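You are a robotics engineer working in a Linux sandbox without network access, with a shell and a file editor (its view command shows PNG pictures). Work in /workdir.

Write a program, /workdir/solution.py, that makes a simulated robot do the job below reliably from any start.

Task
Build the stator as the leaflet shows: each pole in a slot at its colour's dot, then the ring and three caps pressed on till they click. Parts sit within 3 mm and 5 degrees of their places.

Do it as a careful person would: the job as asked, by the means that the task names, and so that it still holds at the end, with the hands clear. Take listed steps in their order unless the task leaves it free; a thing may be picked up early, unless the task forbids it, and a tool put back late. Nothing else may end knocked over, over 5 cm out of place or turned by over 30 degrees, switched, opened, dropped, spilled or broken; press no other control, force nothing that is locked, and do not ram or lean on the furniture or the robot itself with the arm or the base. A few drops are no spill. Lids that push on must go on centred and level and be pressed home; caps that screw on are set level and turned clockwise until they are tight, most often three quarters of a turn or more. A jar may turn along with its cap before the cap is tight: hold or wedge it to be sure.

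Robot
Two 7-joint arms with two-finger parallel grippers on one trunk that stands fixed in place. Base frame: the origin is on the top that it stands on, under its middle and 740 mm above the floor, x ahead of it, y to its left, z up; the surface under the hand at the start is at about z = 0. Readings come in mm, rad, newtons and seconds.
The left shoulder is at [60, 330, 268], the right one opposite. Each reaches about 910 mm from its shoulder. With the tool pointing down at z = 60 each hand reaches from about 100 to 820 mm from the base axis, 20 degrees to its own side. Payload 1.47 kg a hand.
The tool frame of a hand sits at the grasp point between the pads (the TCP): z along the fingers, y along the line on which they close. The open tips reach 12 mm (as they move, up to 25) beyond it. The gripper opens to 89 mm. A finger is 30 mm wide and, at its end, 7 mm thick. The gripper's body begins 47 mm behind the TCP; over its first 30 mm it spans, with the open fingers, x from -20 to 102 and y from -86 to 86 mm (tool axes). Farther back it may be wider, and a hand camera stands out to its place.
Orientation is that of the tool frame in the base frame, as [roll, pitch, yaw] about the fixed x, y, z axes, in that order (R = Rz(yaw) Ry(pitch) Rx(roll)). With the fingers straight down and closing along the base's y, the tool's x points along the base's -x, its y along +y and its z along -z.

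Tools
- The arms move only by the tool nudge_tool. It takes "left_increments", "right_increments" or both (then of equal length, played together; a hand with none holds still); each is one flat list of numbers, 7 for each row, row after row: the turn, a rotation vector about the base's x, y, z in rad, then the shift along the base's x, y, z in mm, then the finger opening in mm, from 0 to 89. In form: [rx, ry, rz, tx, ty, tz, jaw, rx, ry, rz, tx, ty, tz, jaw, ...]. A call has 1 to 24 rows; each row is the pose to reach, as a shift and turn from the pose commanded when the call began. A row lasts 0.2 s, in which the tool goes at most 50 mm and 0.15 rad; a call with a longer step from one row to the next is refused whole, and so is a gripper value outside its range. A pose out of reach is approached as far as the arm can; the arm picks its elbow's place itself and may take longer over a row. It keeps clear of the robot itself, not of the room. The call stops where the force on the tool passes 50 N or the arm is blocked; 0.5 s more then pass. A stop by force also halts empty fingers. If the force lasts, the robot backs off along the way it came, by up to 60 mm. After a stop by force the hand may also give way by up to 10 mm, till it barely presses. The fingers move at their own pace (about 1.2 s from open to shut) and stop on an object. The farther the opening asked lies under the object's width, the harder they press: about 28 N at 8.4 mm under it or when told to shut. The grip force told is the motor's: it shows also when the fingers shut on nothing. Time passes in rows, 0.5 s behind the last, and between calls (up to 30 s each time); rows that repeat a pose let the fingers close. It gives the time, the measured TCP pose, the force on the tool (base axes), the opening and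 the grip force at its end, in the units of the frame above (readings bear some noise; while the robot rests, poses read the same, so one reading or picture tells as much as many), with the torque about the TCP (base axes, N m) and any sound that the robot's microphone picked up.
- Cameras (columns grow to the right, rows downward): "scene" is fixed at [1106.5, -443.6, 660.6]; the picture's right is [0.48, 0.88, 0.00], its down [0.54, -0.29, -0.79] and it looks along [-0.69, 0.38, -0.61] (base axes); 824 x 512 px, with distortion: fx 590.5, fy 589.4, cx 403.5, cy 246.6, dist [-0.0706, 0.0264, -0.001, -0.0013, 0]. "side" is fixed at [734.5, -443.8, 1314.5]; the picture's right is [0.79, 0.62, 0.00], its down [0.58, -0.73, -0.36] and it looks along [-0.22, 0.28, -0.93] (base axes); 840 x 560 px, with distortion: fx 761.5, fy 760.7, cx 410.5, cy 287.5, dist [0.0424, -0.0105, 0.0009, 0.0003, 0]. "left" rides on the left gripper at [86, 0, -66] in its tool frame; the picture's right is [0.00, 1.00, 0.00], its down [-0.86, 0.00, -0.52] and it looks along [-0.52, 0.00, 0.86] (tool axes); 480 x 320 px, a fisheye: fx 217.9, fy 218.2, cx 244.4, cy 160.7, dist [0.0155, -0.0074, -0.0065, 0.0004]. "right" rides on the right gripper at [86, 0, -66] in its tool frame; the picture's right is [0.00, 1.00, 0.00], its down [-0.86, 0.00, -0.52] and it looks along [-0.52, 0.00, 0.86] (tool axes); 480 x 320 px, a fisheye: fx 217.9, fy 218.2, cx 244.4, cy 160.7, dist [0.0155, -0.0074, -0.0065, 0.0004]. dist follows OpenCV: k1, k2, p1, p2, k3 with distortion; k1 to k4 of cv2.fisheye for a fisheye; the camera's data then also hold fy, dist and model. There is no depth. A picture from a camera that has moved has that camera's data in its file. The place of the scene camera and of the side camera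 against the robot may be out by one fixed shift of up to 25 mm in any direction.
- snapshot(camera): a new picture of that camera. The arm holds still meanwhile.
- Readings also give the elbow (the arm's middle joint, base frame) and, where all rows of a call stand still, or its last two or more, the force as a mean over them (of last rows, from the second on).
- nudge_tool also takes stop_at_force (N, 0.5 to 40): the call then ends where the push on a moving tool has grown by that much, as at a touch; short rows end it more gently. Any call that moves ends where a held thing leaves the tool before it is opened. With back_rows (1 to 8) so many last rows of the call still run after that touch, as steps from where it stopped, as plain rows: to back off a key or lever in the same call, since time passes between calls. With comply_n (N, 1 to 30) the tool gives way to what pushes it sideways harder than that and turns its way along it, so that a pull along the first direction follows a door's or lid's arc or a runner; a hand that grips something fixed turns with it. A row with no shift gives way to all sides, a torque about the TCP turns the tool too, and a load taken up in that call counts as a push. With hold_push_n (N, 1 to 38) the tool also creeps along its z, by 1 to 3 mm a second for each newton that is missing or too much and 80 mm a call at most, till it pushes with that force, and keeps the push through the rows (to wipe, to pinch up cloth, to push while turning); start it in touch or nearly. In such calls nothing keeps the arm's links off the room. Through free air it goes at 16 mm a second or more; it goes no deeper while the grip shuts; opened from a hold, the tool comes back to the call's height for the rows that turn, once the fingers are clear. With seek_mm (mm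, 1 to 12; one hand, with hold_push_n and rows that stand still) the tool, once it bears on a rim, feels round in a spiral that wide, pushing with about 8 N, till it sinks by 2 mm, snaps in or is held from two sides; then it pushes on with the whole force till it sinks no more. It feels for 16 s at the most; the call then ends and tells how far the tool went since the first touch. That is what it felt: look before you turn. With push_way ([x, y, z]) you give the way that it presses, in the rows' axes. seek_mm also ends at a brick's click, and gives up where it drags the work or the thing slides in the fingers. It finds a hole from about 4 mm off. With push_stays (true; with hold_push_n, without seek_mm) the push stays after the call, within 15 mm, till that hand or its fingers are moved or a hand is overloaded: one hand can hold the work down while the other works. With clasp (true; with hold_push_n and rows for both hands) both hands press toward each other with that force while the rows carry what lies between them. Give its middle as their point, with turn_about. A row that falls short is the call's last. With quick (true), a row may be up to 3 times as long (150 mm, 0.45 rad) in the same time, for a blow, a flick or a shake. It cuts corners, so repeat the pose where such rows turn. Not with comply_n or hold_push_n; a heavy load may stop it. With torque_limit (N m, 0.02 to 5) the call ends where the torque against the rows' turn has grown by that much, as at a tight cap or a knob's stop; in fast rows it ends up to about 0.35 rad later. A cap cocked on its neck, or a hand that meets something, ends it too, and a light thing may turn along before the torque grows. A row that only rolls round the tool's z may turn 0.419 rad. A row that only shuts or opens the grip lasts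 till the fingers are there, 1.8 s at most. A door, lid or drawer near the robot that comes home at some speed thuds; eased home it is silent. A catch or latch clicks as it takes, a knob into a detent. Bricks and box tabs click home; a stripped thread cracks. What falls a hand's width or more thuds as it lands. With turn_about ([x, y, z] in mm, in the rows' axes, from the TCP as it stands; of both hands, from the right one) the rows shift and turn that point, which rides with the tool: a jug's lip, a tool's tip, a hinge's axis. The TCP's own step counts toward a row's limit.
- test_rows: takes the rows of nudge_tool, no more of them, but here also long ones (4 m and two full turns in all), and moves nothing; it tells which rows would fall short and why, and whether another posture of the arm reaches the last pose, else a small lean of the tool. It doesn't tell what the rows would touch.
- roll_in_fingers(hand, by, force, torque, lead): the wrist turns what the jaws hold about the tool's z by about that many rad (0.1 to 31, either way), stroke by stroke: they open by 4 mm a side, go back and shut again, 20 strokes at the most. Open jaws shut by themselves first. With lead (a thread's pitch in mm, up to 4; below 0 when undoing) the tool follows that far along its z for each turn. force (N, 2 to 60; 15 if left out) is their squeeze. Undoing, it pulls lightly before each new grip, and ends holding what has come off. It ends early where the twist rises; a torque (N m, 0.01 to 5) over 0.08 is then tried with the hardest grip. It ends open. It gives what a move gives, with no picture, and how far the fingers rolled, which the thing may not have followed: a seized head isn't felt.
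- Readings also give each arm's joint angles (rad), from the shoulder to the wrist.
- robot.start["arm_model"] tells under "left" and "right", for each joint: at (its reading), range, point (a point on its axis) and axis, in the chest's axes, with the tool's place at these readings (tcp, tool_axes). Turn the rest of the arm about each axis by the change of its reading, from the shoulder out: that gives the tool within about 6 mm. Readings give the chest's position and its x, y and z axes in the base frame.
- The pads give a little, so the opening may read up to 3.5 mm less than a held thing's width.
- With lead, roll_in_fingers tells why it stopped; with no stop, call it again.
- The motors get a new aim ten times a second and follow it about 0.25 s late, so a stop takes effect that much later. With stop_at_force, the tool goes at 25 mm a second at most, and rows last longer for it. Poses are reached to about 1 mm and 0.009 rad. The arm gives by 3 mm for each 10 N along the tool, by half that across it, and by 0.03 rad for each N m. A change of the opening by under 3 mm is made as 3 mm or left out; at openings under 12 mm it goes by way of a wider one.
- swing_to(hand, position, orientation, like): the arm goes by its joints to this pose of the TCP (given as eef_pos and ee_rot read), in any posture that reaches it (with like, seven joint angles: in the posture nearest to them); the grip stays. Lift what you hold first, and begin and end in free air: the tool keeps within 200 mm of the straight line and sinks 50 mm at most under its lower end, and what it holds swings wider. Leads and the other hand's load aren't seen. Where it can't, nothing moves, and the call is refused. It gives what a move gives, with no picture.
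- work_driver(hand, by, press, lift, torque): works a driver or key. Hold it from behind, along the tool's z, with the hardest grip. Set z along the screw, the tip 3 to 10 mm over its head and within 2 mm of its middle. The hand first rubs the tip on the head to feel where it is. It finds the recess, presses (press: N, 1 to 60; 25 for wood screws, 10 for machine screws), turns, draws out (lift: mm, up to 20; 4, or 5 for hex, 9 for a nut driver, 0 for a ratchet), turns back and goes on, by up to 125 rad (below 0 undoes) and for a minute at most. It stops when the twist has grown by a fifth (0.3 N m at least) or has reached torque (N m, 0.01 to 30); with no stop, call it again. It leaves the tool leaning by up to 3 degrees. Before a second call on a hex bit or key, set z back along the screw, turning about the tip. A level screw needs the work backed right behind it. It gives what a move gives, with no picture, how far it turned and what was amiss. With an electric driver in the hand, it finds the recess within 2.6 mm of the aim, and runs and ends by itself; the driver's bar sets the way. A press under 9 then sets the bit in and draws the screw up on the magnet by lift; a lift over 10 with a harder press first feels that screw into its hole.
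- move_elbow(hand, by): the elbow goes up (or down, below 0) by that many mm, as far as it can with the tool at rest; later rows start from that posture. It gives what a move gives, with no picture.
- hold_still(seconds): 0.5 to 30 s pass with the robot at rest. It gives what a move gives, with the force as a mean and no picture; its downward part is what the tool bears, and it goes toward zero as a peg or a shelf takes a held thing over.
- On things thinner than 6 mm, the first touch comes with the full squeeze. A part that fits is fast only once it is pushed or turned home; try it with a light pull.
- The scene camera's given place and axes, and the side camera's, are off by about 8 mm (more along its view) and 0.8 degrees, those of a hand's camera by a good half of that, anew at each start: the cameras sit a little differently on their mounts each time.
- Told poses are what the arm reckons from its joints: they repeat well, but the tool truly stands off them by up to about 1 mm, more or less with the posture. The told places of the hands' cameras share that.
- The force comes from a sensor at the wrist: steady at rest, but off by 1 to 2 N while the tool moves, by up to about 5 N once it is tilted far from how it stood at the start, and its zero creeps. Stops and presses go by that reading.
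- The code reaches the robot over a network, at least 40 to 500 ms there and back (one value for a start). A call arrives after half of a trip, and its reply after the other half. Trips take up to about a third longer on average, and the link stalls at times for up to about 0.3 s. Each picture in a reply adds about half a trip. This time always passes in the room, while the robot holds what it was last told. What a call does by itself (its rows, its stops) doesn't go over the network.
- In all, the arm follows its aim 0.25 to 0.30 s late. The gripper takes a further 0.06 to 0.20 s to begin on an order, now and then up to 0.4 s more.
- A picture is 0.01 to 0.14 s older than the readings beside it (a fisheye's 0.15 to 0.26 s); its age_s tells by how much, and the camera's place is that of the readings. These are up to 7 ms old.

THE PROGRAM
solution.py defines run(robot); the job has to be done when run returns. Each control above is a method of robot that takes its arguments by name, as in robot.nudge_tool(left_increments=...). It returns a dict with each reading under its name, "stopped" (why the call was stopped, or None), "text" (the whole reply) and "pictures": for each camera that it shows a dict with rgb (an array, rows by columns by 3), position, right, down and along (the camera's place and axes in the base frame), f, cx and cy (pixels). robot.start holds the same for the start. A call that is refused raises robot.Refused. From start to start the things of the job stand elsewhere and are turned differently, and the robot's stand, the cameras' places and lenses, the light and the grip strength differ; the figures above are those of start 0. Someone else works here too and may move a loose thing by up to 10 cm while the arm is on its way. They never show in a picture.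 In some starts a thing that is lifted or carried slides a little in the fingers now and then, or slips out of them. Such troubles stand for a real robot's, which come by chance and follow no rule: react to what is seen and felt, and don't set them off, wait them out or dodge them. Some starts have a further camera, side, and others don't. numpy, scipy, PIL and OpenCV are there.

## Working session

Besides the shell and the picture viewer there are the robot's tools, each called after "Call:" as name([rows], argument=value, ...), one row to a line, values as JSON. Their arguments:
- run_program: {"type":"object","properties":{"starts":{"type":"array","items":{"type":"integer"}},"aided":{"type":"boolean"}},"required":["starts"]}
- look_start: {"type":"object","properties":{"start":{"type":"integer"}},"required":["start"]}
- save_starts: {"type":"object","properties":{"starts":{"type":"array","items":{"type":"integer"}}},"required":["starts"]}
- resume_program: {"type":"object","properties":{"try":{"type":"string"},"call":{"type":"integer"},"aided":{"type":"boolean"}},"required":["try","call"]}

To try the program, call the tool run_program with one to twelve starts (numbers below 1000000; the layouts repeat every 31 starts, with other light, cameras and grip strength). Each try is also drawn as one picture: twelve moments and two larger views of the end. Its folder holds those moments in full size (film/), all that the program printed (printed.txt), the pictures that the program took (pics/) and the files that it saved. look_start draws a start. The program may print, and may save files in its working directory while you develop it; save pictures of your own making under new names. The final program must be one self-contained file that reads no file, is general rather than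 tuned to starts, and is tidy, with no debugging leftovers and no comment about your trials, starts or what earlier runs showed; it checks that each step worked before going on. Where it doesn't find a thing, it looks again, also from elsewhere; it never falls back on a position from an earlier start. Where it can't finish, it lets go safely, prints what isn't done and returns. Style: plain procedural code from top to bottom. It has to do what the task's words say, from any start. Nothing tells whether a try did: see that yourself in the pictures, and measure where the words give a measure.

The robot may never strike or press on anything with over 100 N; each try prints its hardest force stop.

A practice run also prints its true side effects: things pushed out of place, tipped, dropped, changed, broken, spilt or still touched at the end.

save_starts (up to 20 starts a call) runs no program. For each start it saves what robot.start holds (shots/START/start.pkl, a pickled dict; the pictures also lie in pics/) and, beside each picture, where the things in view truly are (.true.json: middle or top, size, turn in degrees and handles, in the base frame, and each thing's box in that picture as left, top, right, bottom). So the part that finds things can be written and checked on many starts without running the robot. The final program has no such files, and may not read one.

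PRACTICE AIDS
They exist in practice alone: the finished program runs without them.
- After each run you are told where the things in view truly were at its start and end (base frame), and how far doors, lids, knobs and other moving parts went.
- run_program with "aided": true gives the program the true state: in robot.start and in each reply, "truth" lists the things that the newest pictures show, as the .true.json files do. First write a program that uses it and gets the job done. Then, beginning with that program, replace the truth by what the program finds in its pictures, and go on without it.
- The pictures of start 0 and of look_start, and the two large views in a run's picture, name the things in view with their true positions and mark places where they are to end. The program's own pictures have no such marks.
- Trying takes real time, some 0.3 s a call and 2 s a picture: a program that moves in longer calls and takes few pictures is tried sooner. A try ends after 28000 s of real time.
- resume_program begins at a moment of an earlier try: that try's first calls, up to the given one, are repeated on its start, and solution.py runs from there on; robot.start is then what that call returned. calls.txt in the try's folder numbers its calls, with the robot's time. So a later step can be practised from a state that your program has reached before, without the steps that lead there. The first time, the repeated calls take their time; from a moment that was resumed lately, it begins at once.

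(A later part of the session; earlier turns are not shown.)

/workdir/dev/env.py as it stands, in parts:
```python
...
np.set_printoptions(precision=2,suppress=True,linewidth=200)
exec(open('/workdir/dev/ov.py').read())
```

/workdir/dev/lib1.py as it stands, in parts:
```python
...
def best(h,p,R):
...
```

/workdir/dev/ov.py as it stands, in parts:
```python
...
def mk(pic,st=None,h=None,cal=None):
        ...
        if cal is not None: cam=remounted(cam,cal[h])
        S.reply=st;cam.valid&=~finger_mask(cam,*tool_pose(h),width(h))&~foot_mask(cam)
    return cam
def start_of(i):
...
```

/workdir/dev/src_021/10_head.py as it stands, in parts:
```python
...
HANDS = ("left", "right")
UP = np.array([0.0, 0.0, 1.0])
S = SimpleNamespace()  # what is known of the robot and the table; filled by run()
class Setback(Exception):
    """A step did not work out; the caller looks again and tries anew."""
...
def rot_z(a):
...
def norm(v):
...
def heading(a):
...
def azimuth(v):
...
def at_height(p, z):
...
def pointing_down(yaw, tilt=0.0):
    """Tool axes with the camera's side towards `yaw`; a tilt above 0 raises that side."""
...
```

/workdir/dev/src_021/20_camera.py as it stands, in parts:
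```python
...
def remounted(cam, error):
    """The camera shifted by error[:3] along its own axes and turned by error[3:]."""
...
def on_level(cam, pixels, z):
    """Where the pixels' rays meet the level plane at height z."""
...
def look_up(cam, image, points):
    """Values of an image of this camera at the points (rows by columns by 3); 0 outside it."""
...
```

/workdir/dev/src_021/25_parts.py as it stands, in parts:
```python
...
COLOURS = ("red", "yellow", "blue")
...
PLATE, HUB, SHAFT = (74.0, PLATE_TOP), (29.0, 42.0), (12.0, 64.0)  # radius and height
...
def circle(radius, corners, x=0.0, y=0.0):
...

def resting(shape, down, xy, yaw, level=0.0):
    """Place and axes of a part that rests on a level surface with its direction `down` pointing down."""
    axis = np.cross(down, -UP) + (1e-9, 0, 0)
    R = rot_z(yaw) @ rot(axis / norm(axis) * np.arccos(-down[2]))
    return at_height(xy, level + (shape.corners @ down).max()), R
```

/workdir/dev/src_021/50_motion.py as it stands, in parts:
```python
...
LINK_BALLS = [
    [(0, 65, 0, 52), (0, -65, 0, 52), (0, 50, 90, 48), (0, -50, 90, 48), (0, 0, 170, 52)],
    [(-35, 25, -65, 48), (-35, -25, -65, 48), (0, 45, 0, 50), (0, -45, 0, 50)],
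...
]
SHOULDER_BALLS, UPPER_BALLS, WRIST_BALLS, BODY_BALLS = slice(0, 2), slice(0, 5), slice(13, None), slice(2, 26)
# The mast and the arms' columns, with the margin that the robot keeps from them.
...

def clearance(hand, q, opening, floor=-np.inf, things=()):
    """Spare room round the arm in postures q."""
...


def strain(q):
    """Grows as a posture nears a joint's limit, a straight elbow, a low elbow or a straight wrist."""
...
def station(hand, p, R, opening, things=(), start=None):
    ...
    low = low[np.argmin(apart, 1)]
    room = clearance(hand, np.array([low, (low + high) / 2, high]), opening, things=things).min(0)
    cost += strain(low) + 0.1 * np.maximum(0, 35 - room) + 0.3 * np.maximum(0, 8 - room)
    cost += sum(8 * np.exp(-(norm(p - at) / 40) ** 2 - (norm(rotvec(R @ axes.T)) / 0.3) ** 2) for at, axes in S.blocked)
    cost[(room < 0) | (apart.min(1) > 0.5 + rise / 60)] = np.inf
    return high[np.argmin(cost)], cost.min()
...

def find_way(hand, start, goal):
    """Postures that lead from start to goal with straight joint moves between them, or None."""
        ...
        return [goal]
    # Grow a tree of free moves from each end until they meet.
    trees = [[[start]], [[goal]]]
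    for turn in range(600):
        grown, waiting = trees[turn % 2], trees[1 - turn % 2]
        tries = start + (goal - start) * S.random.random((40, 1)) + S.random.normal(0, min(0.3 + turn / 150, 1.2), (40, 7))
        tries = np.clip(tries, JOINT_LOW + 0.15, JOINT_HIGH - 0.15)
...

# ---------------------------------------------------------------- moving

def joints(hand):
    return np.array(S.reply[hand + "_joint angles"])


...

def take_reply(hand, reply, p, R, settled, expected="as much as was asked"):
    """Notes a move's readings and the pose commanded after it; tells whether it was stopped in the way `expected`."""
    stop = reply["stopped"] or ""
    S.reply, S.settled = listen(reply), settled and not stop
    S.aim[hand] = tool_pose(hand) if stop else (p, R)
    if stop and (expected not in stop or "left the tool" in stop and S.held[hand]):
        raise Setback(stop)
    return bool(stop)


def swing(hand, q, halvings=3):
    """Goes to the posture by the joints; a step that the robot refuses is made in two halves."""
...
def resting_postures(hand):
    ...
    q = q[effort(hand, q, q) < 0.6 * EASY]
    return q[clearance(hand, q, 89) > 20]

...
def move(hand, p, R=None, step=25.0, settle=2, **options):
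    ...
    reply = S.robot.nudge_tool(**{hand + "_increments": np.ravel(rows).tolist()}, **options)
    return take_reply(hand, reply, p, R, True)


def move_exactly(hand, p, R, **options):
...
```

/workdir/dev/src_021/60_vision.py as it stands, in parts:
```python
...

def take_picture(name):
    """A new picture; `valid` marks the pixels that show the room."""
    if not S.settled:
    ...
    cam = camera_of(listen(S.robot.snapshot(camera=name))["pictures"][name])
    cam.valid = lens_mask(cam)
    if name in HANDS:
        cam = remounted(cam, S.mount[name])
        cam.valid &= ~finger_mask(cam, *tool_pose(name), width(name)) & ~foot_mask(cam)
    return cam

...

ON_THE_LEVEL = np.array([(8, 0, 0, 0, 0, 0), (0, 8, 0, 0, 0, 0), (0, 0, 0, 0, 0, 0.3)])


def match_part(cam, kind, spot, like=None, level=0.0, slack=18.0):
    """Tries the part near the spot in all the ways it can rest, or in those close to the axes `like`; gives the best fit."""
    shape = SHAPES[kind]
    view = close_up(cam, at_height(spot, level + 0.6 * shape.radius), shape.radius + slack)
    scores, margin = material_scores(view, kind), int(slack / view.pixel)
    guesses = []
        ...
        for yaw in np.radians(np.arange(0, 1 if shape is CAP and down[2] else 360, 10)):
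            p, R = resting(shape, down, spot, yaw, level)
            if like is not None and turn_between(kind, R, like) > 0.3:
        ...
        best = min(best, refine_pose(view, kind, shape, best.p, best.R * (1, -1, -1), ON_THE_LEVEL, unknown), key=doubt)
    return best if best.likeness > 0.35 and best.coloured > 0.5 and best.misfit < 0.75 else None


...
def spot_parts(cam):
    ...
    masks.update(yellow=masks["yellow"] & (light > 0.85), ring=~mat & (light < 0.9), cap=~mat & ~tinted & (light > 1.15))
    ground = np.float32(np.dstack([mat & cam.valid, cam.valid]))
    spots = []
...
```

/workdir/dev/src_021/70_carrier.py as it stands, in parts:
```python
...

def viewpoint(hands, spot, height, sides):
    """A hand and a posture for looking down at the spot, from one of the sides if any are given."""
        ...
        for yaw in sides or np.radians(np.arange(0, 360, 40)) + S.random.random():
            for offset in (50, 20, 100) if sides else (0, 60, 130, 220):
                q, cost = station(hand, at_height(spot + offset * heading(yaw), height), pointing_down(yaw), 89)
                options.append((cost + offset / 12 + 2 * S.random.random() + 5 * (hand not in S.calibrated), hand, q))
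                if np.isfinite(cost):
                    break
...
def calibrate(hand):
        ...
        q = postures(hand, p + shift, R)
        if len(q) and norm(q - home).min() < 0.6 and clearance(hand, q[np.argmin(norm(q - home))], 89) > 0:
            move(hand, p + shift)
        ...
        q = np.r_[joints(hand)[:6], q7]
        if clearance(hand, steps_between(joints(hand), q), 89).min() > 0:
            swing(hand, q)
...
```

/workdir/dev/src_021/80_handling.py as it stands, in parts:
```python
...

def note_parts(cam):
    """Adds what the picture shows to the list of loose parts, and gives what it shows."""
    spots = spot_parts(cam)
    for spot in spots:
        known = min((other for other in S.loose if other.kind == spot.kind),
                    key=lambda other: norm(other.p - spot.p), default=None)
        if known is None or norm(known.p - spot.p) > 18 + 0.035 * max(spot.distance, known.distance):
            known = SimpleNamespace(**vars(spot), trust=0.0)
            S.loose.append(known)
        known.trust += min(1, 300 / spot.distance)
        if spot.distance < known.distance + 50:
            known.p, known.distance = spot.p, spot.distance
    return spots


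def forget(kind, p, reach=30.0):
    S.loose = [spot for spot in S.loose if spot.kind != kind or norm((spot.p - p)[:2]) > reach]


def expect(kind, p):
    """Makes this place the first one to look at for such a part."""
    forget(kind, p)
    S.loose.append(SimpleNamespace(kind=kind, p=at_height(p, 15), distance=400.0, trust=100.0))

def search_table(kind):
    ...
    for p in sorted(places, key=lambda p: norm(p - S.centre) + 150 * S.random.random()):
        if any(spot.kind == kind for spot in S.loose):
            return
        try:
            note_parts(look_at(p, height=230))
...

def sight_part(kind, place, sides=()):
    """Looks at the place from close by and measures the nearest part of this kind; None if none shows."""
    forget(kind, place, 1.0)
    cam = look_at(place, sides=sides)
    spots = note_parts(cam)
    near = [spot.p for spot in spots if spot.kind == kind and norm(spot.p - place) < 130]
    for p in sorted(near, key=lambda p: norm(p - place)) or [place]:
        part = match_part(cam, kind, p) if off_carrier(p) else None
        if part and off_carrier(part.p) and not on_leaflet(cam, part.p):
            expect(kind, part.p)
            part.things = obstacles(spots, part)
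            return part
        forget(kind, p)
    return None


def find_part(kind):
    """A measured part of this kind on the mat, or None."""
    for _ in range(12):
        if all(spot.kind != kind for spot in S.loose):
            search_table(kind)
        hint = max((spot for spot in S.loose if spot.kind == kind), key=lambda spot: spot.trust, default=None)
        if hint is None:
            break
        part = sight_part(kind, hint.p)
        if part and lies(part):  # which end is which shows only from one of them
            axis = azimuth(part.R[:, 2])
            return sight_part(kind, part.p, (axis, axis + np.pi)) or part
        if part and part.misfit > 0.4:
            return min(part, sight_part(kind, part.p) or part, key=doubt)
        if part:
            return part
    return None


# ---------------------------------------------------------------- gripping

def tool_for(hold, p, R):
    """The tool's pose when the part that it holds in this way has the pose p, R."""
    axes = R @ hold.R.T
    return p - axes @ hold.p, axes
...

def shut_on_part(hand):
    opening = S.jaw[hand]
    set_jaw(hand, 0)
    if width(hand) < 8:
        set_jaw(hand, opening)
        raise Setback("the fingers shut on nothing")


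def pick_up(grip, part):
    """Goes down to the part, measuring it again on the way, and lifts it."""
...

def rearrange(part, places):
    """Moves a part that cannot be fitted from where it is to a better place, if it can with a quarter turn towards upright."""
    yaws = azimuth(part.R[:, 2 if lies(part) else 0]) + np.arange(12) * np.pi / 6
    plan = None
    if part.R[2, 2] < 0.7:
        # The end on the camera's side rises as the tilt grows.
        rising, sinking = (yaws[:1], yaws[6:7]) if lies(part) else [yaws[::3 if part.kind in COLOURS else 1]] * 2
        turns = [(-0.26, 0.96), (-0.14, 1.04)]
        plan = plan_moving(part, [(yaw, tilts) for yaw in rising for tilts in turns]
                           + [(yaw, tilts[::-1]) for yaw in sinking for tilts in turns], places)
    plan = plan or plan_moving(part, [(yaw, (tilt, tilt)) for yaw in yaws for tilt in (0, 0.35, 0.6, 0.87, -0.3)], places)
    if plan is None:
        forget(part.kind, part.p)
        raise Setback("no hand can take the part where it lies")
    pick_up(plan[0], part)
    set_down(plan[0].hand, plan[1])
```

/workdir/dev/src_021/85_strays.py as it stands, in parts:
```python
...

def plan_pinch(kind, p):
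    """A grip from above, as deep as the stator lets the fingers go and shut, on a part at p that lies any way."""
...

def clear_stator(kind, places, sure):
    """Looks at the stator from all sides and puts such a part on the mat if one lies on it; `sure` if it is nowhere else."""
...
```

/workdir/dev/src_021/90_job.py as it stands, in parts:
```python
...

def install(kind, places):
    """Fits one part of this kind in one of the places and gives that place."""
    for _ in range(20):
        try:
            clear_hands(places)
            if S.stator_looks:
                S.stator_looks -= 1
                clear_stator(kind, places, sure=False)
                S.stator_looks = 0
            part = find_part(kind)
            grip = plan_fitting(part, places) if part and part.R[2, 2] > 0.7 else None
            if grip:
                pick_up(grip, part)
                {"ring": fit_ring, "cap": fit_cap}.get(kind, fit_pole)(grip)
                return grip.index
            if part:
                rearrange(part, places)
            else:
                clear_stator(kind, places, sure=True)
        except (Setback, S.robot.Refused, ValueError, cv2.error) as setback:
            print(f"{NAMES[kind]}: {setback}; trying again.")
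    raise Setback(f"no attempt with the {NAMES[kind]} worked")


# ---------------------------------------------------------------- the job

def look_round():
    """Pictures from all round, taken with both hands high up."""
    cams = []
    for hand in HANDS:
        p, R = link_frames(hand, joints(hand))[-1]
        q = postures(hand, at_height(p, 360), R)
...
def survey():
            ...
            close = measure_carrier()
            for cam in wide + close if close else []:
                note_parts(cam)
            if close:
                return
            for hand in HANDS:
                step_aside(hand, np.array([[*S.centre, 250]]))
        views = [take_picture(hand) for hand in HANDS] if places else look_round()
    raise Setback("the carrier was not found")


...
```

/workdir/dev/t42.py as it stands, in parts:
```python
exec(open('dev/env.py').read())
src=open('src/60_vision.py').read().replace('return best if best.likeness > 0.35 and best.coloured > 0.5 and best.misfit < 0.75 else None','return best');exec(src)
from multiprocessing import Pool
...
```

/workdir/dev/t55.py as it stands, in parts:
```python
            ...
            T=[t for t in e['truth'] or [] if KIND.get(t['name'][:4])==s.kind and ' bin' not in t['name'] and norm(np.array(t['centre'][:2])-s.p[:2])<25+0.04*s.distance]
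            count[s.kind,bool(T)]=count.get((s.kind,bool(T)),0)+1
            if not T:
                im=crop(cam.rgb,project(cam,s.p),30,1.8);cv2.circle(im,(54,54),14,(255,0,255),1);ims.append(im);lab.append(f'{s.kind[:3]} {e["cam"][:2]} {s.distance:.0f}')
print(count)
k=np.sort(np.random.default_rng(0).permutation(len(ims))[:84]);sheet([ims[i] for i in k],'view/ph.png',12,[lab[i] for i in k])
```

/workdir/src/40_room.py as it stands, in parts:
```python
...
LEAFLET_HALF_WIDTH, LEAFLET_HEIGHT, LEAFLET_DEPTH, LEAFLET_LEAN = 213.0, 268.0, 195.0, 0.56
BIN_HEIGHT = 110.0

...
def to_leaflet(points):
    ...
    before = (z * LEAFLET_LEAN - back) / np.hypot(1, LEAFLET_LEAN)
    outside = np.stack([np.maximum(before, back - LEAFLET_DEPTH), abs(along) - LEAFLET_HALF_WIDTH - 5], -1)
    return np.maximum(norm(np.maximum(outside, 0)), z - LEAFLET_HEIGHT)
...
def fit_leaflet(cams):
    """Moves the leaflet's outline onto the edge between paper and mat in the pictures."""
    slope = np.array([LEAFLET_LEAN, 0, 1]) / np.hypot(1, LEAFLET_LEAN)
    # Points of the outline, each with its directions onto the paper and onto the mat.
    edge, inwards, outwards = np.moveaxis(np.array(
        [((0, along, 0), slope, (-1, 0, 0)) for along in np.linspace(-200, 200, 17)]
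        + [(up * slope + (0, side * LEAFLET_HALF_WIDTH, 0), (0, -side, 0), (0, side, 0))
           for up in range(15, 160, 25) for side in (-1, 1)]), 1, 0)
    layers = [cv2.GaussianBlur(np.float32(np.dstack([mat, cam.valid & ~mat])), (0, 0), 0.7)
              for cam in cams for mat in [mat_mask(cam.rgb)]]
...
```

View /workdir/view/ph.png

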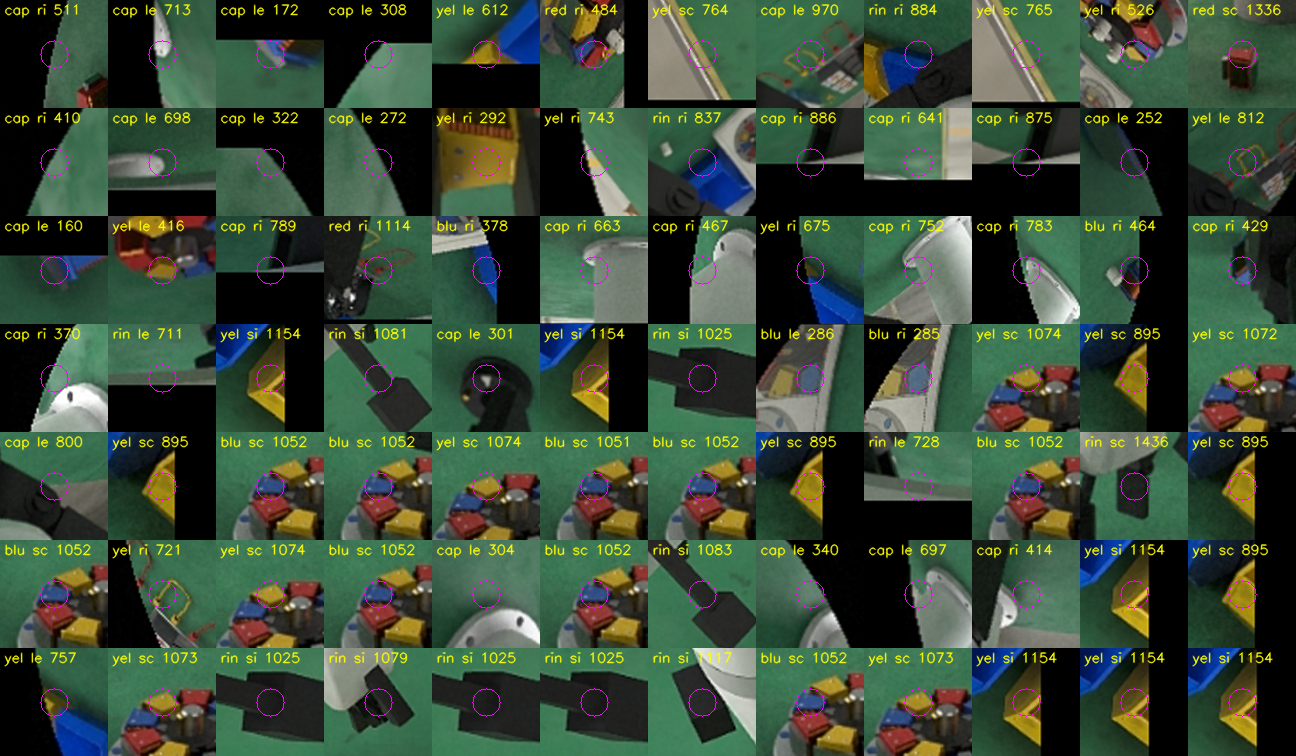

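```bash
cd /workdir; python - <<'E'
exec(open('dev/sub.py').read())
# room
sub('40_room.py','abs(along) - LEAFLET_HALF_WIDTH - 5]','abs(along) - LEAFLET_HALF_WIDTH - 1]')
sub('40_room.py','''np.dstack([mat, cam.valid & ~mat])), (0, 0), 0.7)''','''np.dstack([mat, ~mat & (cam.rgb.max(2) > 50)])), (0, 0), 0.7)''')
sub('40_room.py','''    slope = np.array([LEAFLET_LEAN, 0, 1]) / np.hypot(1, LEAFLET_LEAN)
''','')
sub('40_room.py','((0, along, 0), slope, (-1','((0, along, 0), LEAFLET_SLOPE, (-1')
sub('40_room.py','(up * slope +','(up * LEAFLET_SLOPE +')
sub('40_room.py','BIN_HEIGHT = 110.0','LEAFLET_SLOPE = np.array([LEAFLET_LEAN, 0, 1]) / np.hypot(1, LEAFLET_LEAN)\nBIN_HEIGHT = 110.0')
# motion
sub('50_motion.py','[(0, 65, 0, 52), (0, -65, 0, 52), (0, 50, 90, 48), (0, -50, 90, 48), (0, 0, 170, 52)]','[(0, 15, 0, 55), (0, -65, 0, 55), (0, 10, 90, 48), (0, -50, 90, 48), (0, 0, 170, 52)]')
sub('50_motion.py','SHOULDER_BALLS, UPPER_BALLS, WRIST_BALLS, BODY_BALLS = slice(0, 2), slice(0, 5)','UPPER_BALLS, WRIST_BALLS, BODY_BALLS = slice(0, 5)')
swap('50_motion.py','def clearance(','def strain(','''def spare_room(hand, q, opening, floor=-np.inf, things=()):
    """Spare room round the arm in postures q: to things nearby, to the floor given, and to the partition."""
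    balls = arm_balls(hand, q, opening)
    centres, z, radii, wrist = balls[..., :3], balls[..., 2], balls[..., 3], balls[..., WRIST_BALLS, :]
    gaps = np.min([to_leaflet(centres) - np.minimum(0.4 * radii, 12), distance_to([*things, *MAST_FOOT], centres),
                   np.maximum(on_grid(S.to_bins, centres) - 20, z - BIN_HEIGHT),
                   norm(np.maximum(abs(centres - MAST_PLATE[0]) - MAST_PLATE[1], 0)) - 4], 0)
    nearby = np.min([(gaps - radii).min(-1), gap_between(wrist, balls[..., UPPER_BALLS, :]),
                     gap_between(balls, np.vstack([MAST_BALLS, RESTING_BALLS[other_hand(hand)]])),
                     gap_between(wrist, COLUMN_BALLS[hand]), (z - radii)[..., BODY_BALLS].min(-1)], 0)
    # The elbow strays from the planned way more than the shoulder and the hand do.
    partition = S.wall[1] - centres @ S.wall[0] - radii - np.interp(z, (270, 380), (8, 55))
    return np.stack([nearby, (z - radii).min(-1) - floor, partition.min(-1)], -1)


def is_clear(hand, q):
    """Whether the arm with its fingers open is free in all the postures q."""
    return (spare_room(hand, q, 89) > 0).all()


''')
sub('50_motion.py','''    room = clearance(hand, np.array([low, (low + high) / 2, high]), opening, things=things).min(0)
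    cost += strain(low) + 0.1 * np.maximum(0, 35 - room) + 0.3 * np.maximum(0, 8 - room)
''','''    room = spare_room(hand, np.array([low, (low + high) / 2, high]), opening, things=things).min(0)
    cost += strain(low) + 0.1 * np.maximum(0, 35 - room[:, 0]) + 0.3 * np.maximum(0, 8 - room.min(1))
''')
sub('50_motion.py','cost[(room < 0) |','cost[(room < 0).any(1) |')
swap('50_motion.py','def find_way(','    # Grow a tree','''def level_way(hand, start, goal):
    """Postures from start to goal that keep the tool just over the straight line between the two."""
    way = np.linspace(start, goal, int(norm((goal - start)[:6]) / 0.7) + 2)
    p, R = link_frames(hand, way)[-1]
    for k, place in list(enumerate(np.linspace(p[0], p[-1], len(way))))[1:-1]:
        q = postures(hand, place + 25 * UP, R[k])
        if len(q):
            way[k] = q[np.argmin(norm(q - way[k]))]
    return way


def find_way(hand, start, goal):
    """Postures that lead from start to goal with straight joint moves between them, or None. Parts are carried low."""
    other_balls, ceiling = balls_now(other_hand(hand)), 280 if S.held[hand] else 520

    def room(q):
        p, R = link_frames(hand, q)[-1]
        limits = [gap_between(arm_balls(hand, q, S.jaw[hand]), other_balls) - 25, ceiling - p[..., 2],
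                  -100 * R[..., 2, 2] - 50, 150 - on_grid(S.to_mat, p)]
        return np.concatenate([np.stack(limits, -1), spare_room(hand, q, S.jaw[hand], TRANSIT_FLOOR)], -1)

    if room(goal)[0] < 0:
        return None
    needed = np.minimum(room(np.array([start, goal])).min(0) - 3, 4)

    def is_free(a, b):
        return (room(steps_between(a, b)) > needed).all()

    for way in [level_way(hand, start, goal)] * bool(S.held[hand]) + [(start, goal)]:
        if all(is_free(a, b) for a, b in zip(way, way[1:])) and norm(np.diff(way, axis=0)).sum() < 1.4 * norm(goal - start) + 0.1:
            return list(way[1:])
''')
sub('50_motion.py','''        grown, waiting = trees[turn % 2], trees[1 - turn % 2]
''','''        grown, waiting, ceiling = trees[turn % 2], trees[1 - turn % 2], min(ceiling + 1, 520)
''')
sub('50_motion.py','''    return q[clearance(hand, q, 89) > 20]''','''    return q[(spare_room(hand, q, 89) > (20, 0, 5)).all(1)]''')
swap('50_motion.py','def take_reply(','def swing(','''def take_reply(hand, reply, p, R, settled, expected="as much as was asked"):
    """Notes a move's readings and the pose commanded after it. Gives why it stopped, if that was to be expected."""
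    stop = reply["stopped"] or ""
    S.reply, S.settled = listen(reply), settled and not stop
    S.aim[hand] = tool_pose(hand) if stop else (p, R)
    if S.held[hand] if LOST in stop else stop and expected not in stop:
        raise Setback(stop)
    return stop


''')
sub('50_motion.py','''    return take_reply(hand, reply, p, R, True)

''','''    stop = take_reply(hand, reply, p, R, True)
    if LOST in stop:  # empty finger tips have only come off what they pressed on
        return move(hand, p, R, step, settle, **options)
    return bool(stop)

''')
sub('50_motion.py','''# ---------------------------------------------------------------- moving
''','''# ---------------------------------------------------------------- moving

LOST = "left the tool"  # the robot's words when a thing slips out of the fingers

''')
sub('70_carrier.py','clearance(hand, q[np.argmin(norm(q - home))], 89) > 0','is_clear(hand, q[np.argmin(norm(q - home))])')
sub('70_carrier.py','clearance(hand, steps_between(joints(hand), q), 89).min() > 0','is_clear(hand, steps_between(joints(hand), q))')
swap('70_carrier.py','            for offset in (50, 20, 100)','                if np.isfinite(cost)','''            for rank, (offset, tilt) in enumerate(SIDE_VIEWS if sides else VIEWS):
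                q, cost = station(hand, at_height(spot + offset * heading(yaw), height), pointing_down(yaw, tilt), 89)
                options.append((cost + 5 * rank + 2 * S.random.random() + 5 * (hand not in S.calibrated), hand, q))
''')
sub('70_carrier.py','''def viewpoint(''','''# How far the tool stands past the spot towards its camera's side, and its tilt; the best views come first.
VIEWS, SIDE_VIEWS = ((0, 0), (60, 0), (-90, 0.7), (130, 0), (220, 0)), ((50, 0), (20, 0), (100, 0))


def viewpoint(''')
# vision
sub('60_vision.py','''def take_picture(name):
    """A new picture; `valid` marks the pixels that show the room."""''','''def arms_mask(cam, hands, margin):
    """Pixels that these arms cover."""
    return covered_by(cam, [ball[:3] + circle(ball[3] + margin, 10) @ axes_towards(cam, ball[:3])[:2]
                            for hand in hands for ball in balls_now(hand)])


def leaflet_mask(cam):
    """Pixels that the leaflet covers."""
    along, up = np.meshgrid(np.linspace(-1, 1, 13) * (LEAFLET_HALF_WIDTH + 3), np.linspace(-3, LEAFLET_HEIGHT / LEAFLET_SLOPE[2], 7))
    board = S.leaflet[0] + (up[..., None] * LEAFLET_SLOPE + along[..., None] * (0, 1, 0)) @ S.leaflet[1].T
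    return covered_by(cam, [board[i:i + 2, k:k + 2].reshape(4, 3) for i in range(6) for k in range(12)])


def take_picture(name):
    """A new picture; `valid` marks the pixels that show the room rather than the robot."""''')
sub('60_vision.py','''    cam.valid = lens_mask(cam)
    if name in HANDS:
        cam = remounted(cam, S.mount[name])
        cam.valid &= ~finger_mask(cam, *tool_pose(name), width(name)) & ~foot_mask(cam)
    return cam''','''    cam.name, cam.valid = name, lens_mask(cam)
    if name in HANDS:
        cam = remounted(cam, S.mount[name])
        cam.valid &= ~(finger_mask(cam, *tool_pose(name), width(name)) | foot_mask(cam) | arms_mask(cam, [other_hand(name)], 0))
    else:
        cam.valid &= ~arms_mask(cam, HANDS, 15)
    return cam''')
sub('60_vision.py','''    shape = SHAPES[kind]
    view = close_up(cam, at_height(spot, level''','''    shape = SHAPES[kind]
    cam = SimpleNamespace(**{**vars(cam), "valid": cam.valid & ~leaflet_mask(cam)})
    view = close_up(cam, at_height(spot, level''')
sub('60_vision.py','''    return best if best.likeness > 0.35 and best.coloured > 0.5 and best.misfit < 0.75 else None
''','''    alike = best.likeness > 0.35 and best.coloured > 0.5 and best.misfit < 0.75
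    return best if alike and mat_round(cam, mat_mask(cam.rgb), cam.valid, kind, best.p) > 0.6 * MAT_ROUND[kind] else None
''')
sub('60_vision.py','''def match_part(''','''def mat_round(cam, mat, valid, kind, p):
    """The share of mat in what shows round a part at p."""
    points = p + circle(SHAPES[kind].radius + 10, 24)[None] @ axes_towards(cam, p)[:2]
    on_mat, seen = look_up(cam, np.float32(np.dstack([mat & valid, valid])), points).sum((0, 1))
    return on_mat / max(seen, 1)


def match_part(''')
sub('60_vision.py','''ON_THE_LEVEL =''','''MAT_ROUND = {**dict.fromkeys(SHAPES, 0.45), "cap": 0.75}  # the least share of mat round a part that lies in the open
ON_THE_LEVEL =''')
sub('60_vision.py','def match_part(cam, kind, spot, like=None, level=0.0, slack=18.0):','def match_part(cam, kind, spot, like=None, slack=18.0):')
sub('60_vision.py','at_height(spot, level + 0.6 * shape.radius)','at_height(spot, 0.6 * shape.radius)')
sub('60_vision.py','resting(shape, down, spot, yaw, level)','resting(shape, down, spot, yaw)')
sub('25_parts.py','def resting(shape, down, xy, yaw, level=0.0):','def resting(shape, down, xy, yaw):')
sub('25_parts.py','rests on a level surface with','rests on the mat with')
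sub('25_parts.py','at_height(xy, level + (shape.corners @ down).max())','at_height(xy, (shape.corners @ down).max())')
swap('60_vision.py','    ground = np.float32(np.dstack([mat & cam.valid','','''    valid = cam.valid & ~leaflet_mask(cam)
    rim = cv2.erode(np.uint8(cam.valid), disc(3), borderValue=0) == 0
    spots = []
    for kind, mask in masks.items():
        height, smallest, largest = {"cap": (11, 7, 23), "ring": (12, 36, 72)}.get(kind, (24, 11, 52))
        mask = cv2.morphologyEx(np.uint8(mask & valid), cv2.MORPH_CLOSE, disc(1 if kind == "cap" else 2))
        _, labels, stats, middles = cv2.connectedComponentsWithStats(mask)
        for label in 1 + np.flatnonzero(stats[1:, 4] > 6):
            p = on_level(cam, middles[label], height)
            distance = norm(p - cam.origin)
            size, length = np.array([np.sqrt(stats[label, 4]), stats[label, 2:4].max()]) * distance / cam.focal[0]
            if not smallest < size < largest or length > 1.7 * largest or cam.origin[2] < 0.25 * distance:
                continue
            if on_grid(S.to_mat, p) > 40 or on_grid(S.to_bins, p) < 10 or not off_carrier(p) or near_robot(p, 60) or on_leaflet(cam, p):
                continue
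            share = mat_round(cam, mat, valid, kind, p) / MAT_ROUND[kind]
            crowded = any(norm(np.cross(spot.p - p, axes_towards(cam, p)[2])) < 30 for spot in spots)
            if share > 0.6 and (kind in COLOURS or not crowded):
                plain = share > 1 and not rim[labels == label].any() and norm((p - S.centre)[:2]) > PLATE[0] + distance / 30
                spots.append(SimpleNamespace(kind=kind, p=p, distance=distance, plain=plain))
    return spots
''')
# handling
swap('80_handling.py','def note_parts(','def forget(','''def note_parts(cam):
    """Brings the list of loose parts up to date with the picture, and gives what it shows."""
    spots, bare = spot_parts(cam), np.float32(mat_mask(cam.rgb) & cam.valid)
    patch = np.c_[np.vstack([circle(k / 4, 8 * k) for k in range(1, 5)]), np.zeros(80)][None]
    S.loose = [spot for spot in S.loose if norm(spot.p - cam.origin) > 450
               or look_up(cam, bare, spot.p + patch * (15 + 0.03 * spot.distance)).min() < 0.9]
    for spot in spots:
        known = min((other for other in S.loose if other.kind == spot.kind),
                    key=lambda other: norm(other.p - spot.p), default=None)
        if known is None or norm(known.p - spot.p) > 18 + 0.035 * max(spot.distance, known.distance):
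            known = SimpleNamespace(**vars(spot), trust=0.0)
            S.loose.append(known)
        known.trust += min(1, 300 / spot.distance) * (1 if spot.plain else 0.1)
        if spot.distance < known.distance + 50:
            known.p, known.distance = spot.p, spot.distance
    return spots


def best_hint(kind, trust=0.0):
    return max((spot for spot in S.loose if spot.kind == kind and spot.trust > trust), key=lambda spot: spot.trust, default=None)


''')
sub('80_handling.py','''        if any(spot.kind == kind for spot in S.loose):
            return
''','''        if best_hint(kind, 0.18):
            return
''')
swap('80_handling.py','def sight_part(','# ---------------------------------------------------------------- gripping','''def sight_part(kind, place, sides=()):
    """Looks at the place from close by and measures the nearest part of this kind; None if none shows."""
    forget(kind, place, 1.0)
    cam = look_at(place, sides=sides)
    spots = note_parts(cam)
    near = [spot.p for spot in spots if spot.kind == kind and norm(spot.p - place) < 130]
    for p in sorted(near, key=lambda p: norm(p - place)) or [place]:
        part = match_part(cam, kind, p) if off_carrier(p) else None
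        if part and off_carrier(part.p) and not on_leaflet(cam, part.p):
            expect(kind, part.p)
            part.things = obstacles(spots, part)
            return part
        forget(kind, p)
    return None


def look_again(part):
    """A second measure of a part that lies on its side or was seen badly."""
    axis = azimuth(part.R[:, 2])
    try:  # which end of a lying part is which shows only from one of them
        again = sight_part(part.kind, part.p, (axis, axis + np.pi) if lies(part) else ())
    except Setback as setback:
        print(f"No second look: {setback}.")
        again = None
    return again if again and (lies(part) or doubt(again) < doubt(part)) else part


def find_part(kind):
    """A measured part of this kind on the mat, or None."""
    searched = False
    for _ in range(12):
        if not best_hint(kind, 0.6) and not (searched and best_hint(kind)):
            search_table(kind)
            searched = True
        if not best_hint(kind):
            break
        part = sight_part(kind, best_hint(kind).p)
        if part:
            return look_again(part) if lies(part) or part.misfit > 0.4 else part
    return None


''')
swap('80_handling.py','def rearrange(','','''def rearrange(part, places):
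    """Moves a part that cannot be fitted from where it is to a better place, if it can with a quarter turn towards upright."""
    outwards = min((part.p - shoulder for shoulder in SHOULDER.values()), key=norm)
    first = azimuth(part.R[:, 2] if lies(part) else part.R[:, 0] if part.kind in COLOURS else outwards)
    yaws, plan = first + np.arange(24) * np.pi / 12, None
    if part.R[2, 2] < 0.7:
        # The end on the camera's side rises as the tilt grows.
        rising, sinking = (yaws[:1], yaws[12:13]) if lies(part) else [yaws[::6 if part.kind in COLOURS else 2]] * 2
        turns = [(-0.26, 0.96), (-0.14, 1.04)]
        plan = plan_moving(part, [(yaw, tilts) for yaw in rising for tilts in turns]
                           + [(yaw, tilts[::-1]) for yaw in sinking for tilts in turns], places)
    for some_yaws, tilts in ((yaws[::2], (0, 0.35, 0.6, 0.87, -0.3)), (yaws, (0.2, 0.75, 1.04, -0.5))):
        plan = plan or plan_moving(part, [(yaw, (tilt, tilt)) for yaw in some_yaws for tilt in tilts], places)
    if plan is None:
        forget(part.kind, part.p)
        raise Setback("no hand can take the part where it lies")
    pick_up(plan[0], part)
    set_down(plan[0].hand, plan[1])
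''')
# strays
swap('85_strays.py','def plan_pinch(','def clear_stator(','''def stator_heights(points):
    """Height of the stator's top at the points."""
    outlines = [np.c_[circle(radius, 24), np.full(24, top)] for radius, top in (PLATE, HUB, SHAFT)]
    for kind, index in S.fitted:
        p, angle = seat(kind, index)
        outlines += np.split(p - S.centre + SHAPES[kind].corners @ rot_z(angle).T, SHAPES[kind].cuts[1:-1])
    heights = np.zeros((401, 401), np.float32)
    for outline in sorted(outlines, key=lambda outline: outline[:, 2].max()):
        cv2.fillConvexPoly(heights, np.int32(np.round(outline[:, :2])) + 200, float(outline[:, 2].max()))
    x, y, _ = np.moveaxis(np.int32(np.round(points - S.centre)) + 200, -1, 0)
    return cv2.dilate(heights, disc(1))[y, x]


def plan_pinch(kind, p):
    """A grip from above on a part at p that lies any way, as deep as the stator lets the fingers go and shut."""
    radius, narrowest, openings = {"cap": (8, 8, (40, 30)), "ring": (22, 44, (89, 78))}.get(kind, (18, 16, (68, 56, 46)))
    yaw, along = np.reshape(np.meshgrid(np.radians(np.arange(0, 360, 15)), np.arange(-26, 27, 2)), (2, -1))
    middles, options = p + along[:, None] * heading(yaw), []
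    for opening in openings:
        swept = np.array([(x, side * y, 0) for x in np.linspace(-15.5, 15.5, 12) for side in (-1, 1)
                          for y in np.arange(narrowest / 2, opening / 2 + 10, 2)])
        tips = np.maximum(stator_heights(middles[:, None] + swept @ np.swapaxes(rot_z(yaw), 1, 2)).max(1) + 2, p[2] - 16)
        overlap = radius - np.hypot(np.maximum(abs(along) - 13, 0), np.maximum(tips - p[2] + 3, 0))
        cost = radius - overlap + abs(along) / 6 + (openings[0] - opening) / 4 + 4 * S.random.random(len(yaw))
        options += [(cost[k], at_height(middles[k], tips[k] + 25), pointing_down(yaw[k]), opening) for k in np.argsort(cost)[:20]]
    grips = []
    for cost, place, R, opening in options:
        for hand in S.calibrated:
            q, reach = station(hand, place, R, opening)
            grips.append(SimpleNamespace(cost=cost + reach / 2, hand=hand, q=q, p=place, R=R, opening=opening))
    return min(grips, key=lambda grip: grip.cost)


''')
swap('85_strays.py','    shut_on_part(hand)\n    if move(hand, S.aim[hand][0] + 40','','''    shut_on_part(hand)
    at, R = tool_pose(hand)
    S.held[hand] = SimpleNamespace(kind=kind, p=(p - at) @ R, R=R.T, width=width(hand))
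    if move(hand, S.aim[hand][0] + 40 * UP, step=3, stop_at_force=5):
        S.held[hand] = None
        set_jaw(hand, grip.opening)
        raise Setback("the part on the stator does not come free")
    clear_hands(places)
''')
# job
swap('90_job.py','def install(','# ---------------------------------------------------------------- the job','''def install(kind, places):
    """Fits one part of this kind in one of the places and gives that place."""
    clicks, grip = S.clicks, None
    for _ in range(20):
        try:
            if grip and S.clicks > clicks:  # it has clicked home, whatever went wrong after that
                if S.held[grip.hand]:
                    S.held[grip.hand] = None
                    set_jaw(grip.hand, width(grip.hand) + 10)
                return grip.index
            clear_hands(places)
            if S.stator_looks:
                S.stator_looks -= 1
                clear_stator(kind, places, sure=False)
                S.stator_looks = 0
            part = find_part(kind)
            grip = plan_fitting(part, places) if part and part.R[2, 2] > 0.7 else None
            if grip:
                pick_up(grip, part)
                {"ring": fit_ring, "cap": fit_cap}.get(kind, fit_pole)(grip)
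                return grip.index
            if part:
                rearrange(part, places)
            else:
                clear_stator(kind, places, sure=True)
        except (Setback, S.robot.Refused, ValueError, cv2.error) as setback:
            print(f"{NAMES[kind]}: {setback}; trying again.")
    raise Setback(f"no attempt with the {NAMES[kind]} worked")


''')
sub('90_job.py','''            for cam in wide + close if close else []:
                note_parts(cam)
            if close:
                return
''','''            if close:
                cams = [remounted(cam, S.mount[cam.name]) for cam in wide] + close
                fit_leaflet(cams)
                for cam in cams:
                    note_parts(cam)
                return
''')
s=open('dev/ov.py').read()
s=s.replace("        S.reply=st;cam.valid&=~finger_mask(cam,*tool_pose(h),width(h))&~foot_mask(cam)\n","        S.reply=st;cam.valid&=~finger_mask(cam,*tool_pose(h),width(h))&~foot_mask(cam)&~arms_mask(cam,[other_hand(h)],0)\n    elif st: S.reply=st;cam.valid&=~arms_mask(cam,HANDS,15)\n    cam.name=h\n")
open('dev/ov.py','w').write(s)
E
grep -n "clearance(" src/*.py; sed -i 's/count\[s.kind,bool(T)\]=count.get((s.kind,bool(T)),0)+1/k=(s.kind,bool(T),"plain" if s.plain else "cut");count[k]=count.get(k,0)+1/; s/if not T:/if not T and s.plain:/; s/print(count)/print(sorted(count.items()))/' dev/t55.py; python dev/t55.py 2 021_start27 021_start23 021_start5 021_start17
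```

```text
[(('blue', False, 'cut'), 78), (('blue', False, 'plain'), 5), (('blue', True, 'cut'), 103), (('blue', True, 'plain'), 250), (('cap', False, 'cut'), 400), (('cap', False, 'plain'), 13), (('cap', True, 'cut'), 68), (('cap', True, 'plain'), 620), (('red', False, 'cut'), 16), (('red', False, 'plain'), 6), (('red', True, 'cut'), 45), (('red', True, 'plain'), 198), (('ring', False, 'cut'), 61), (('ring', False, 'plain'), 5), (('ring', True, 'cut'), 31), (('ring', True, 'plain'), 169), (('yellow', False, 'cut'), 176), (('yellow', False, 'plain'), 42), (('yellow', True, 'cut'), 93), (('yellow', True, 'plain'), 216)]
```

View /workdir/view/ph.png

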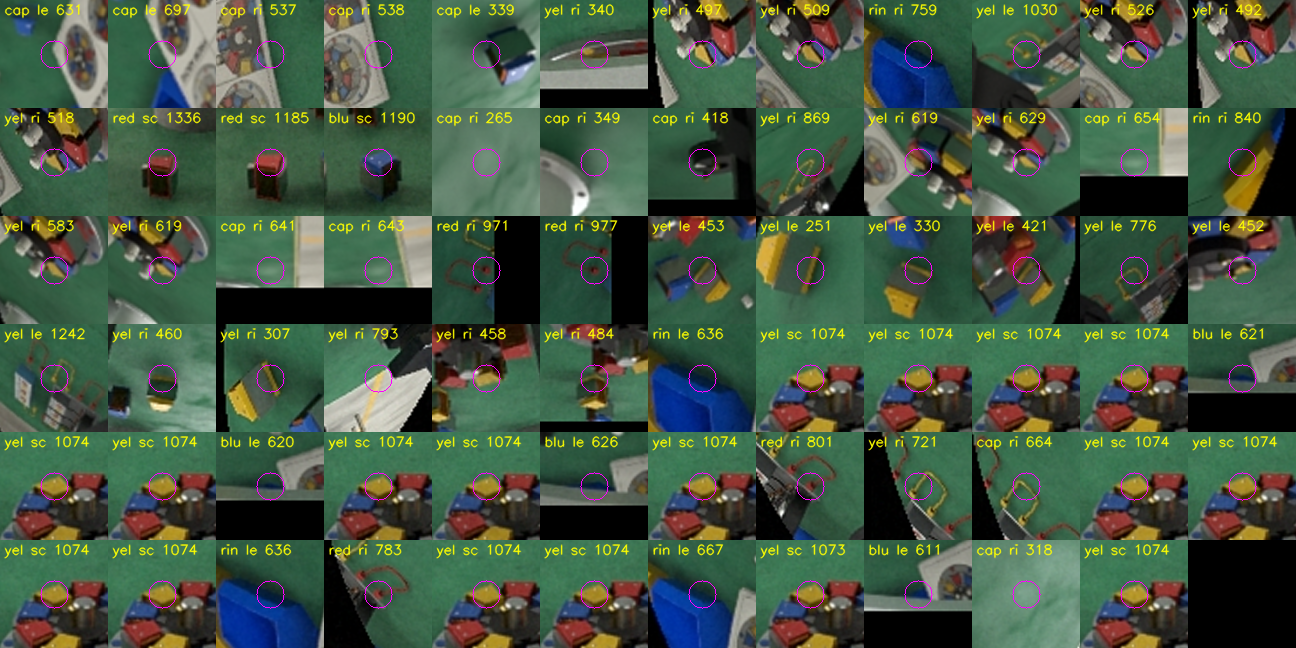

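```bash
cd /workdir; ls; ls dev | head -100; wc -l src/*.py; cat dev/build.sh
```

```text
dev
pics
runs
shots
solution.py
src
start0
view
bench.py
build.sh
cal0.pkl
cal10.pkl
calls.py
cam.py
caps.py
drops.py
env.py
exp1.py
exp10.py
exp11.py
exp12.py
exp13.py
exp2.py
exp3.py
exp4.py
exp5.py
exp6.py
exp7.py
exp8.py
exp9.py
held.py
kin.py
lib0.py
lib1.py
lib2.py
moves.py
mute.txt
ov.py
ring1.py
rooms.pkl
sheet.py
short.py
src_013
src_018
src_021
starts.py
sub.py
t1.py
t10.py
t11.py
t12.py
t13.py
t14.py
t15.py
t16.py
t17.py
t18.py
t19.py
t2.py
t20.py
t21.py
t22.py
t23.py
t24.py
t3.py
t30.py
t31.py
t32.py
t33.py
t34.py
t35.py
t36.py
t37.py
t38.py
t39.py
t4.py
t40.py
t41.py
t42.py
t43.py
t5.py
t50.py
t51.py
t52.py
t53.py
t54.py
t55.py
t6.py
t7.py
t8.py
t9.py
trace.py
   68 src/10_head.py
   58 src/20_camera.py
   75 src/25_parts.py
   48 src/30_arm.py
  111 src/40_room.py
  335 src/50_motion.py
  268 src/60_vision.py
  166 src/70_carrier.py
  309 src/80_handling.py
   95 src/85_strays.py
  255 src/90_job.py
 1788 total
#!/bin/bash
cd /workdir; python - "$@" <<'P'
import sys,glob
parts=[open(f).read().strip('\n') for f in sorted(glob.glob('src/*.py'))]
s='\n\n\n'.join(parts)+'\n'
for f in sys.argv[1:]: s+=open(f).read()
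compile(s,'solution.py','exec');open('solution.py','w').write(s);print(len(s.split('\n')),'lines')
P
```

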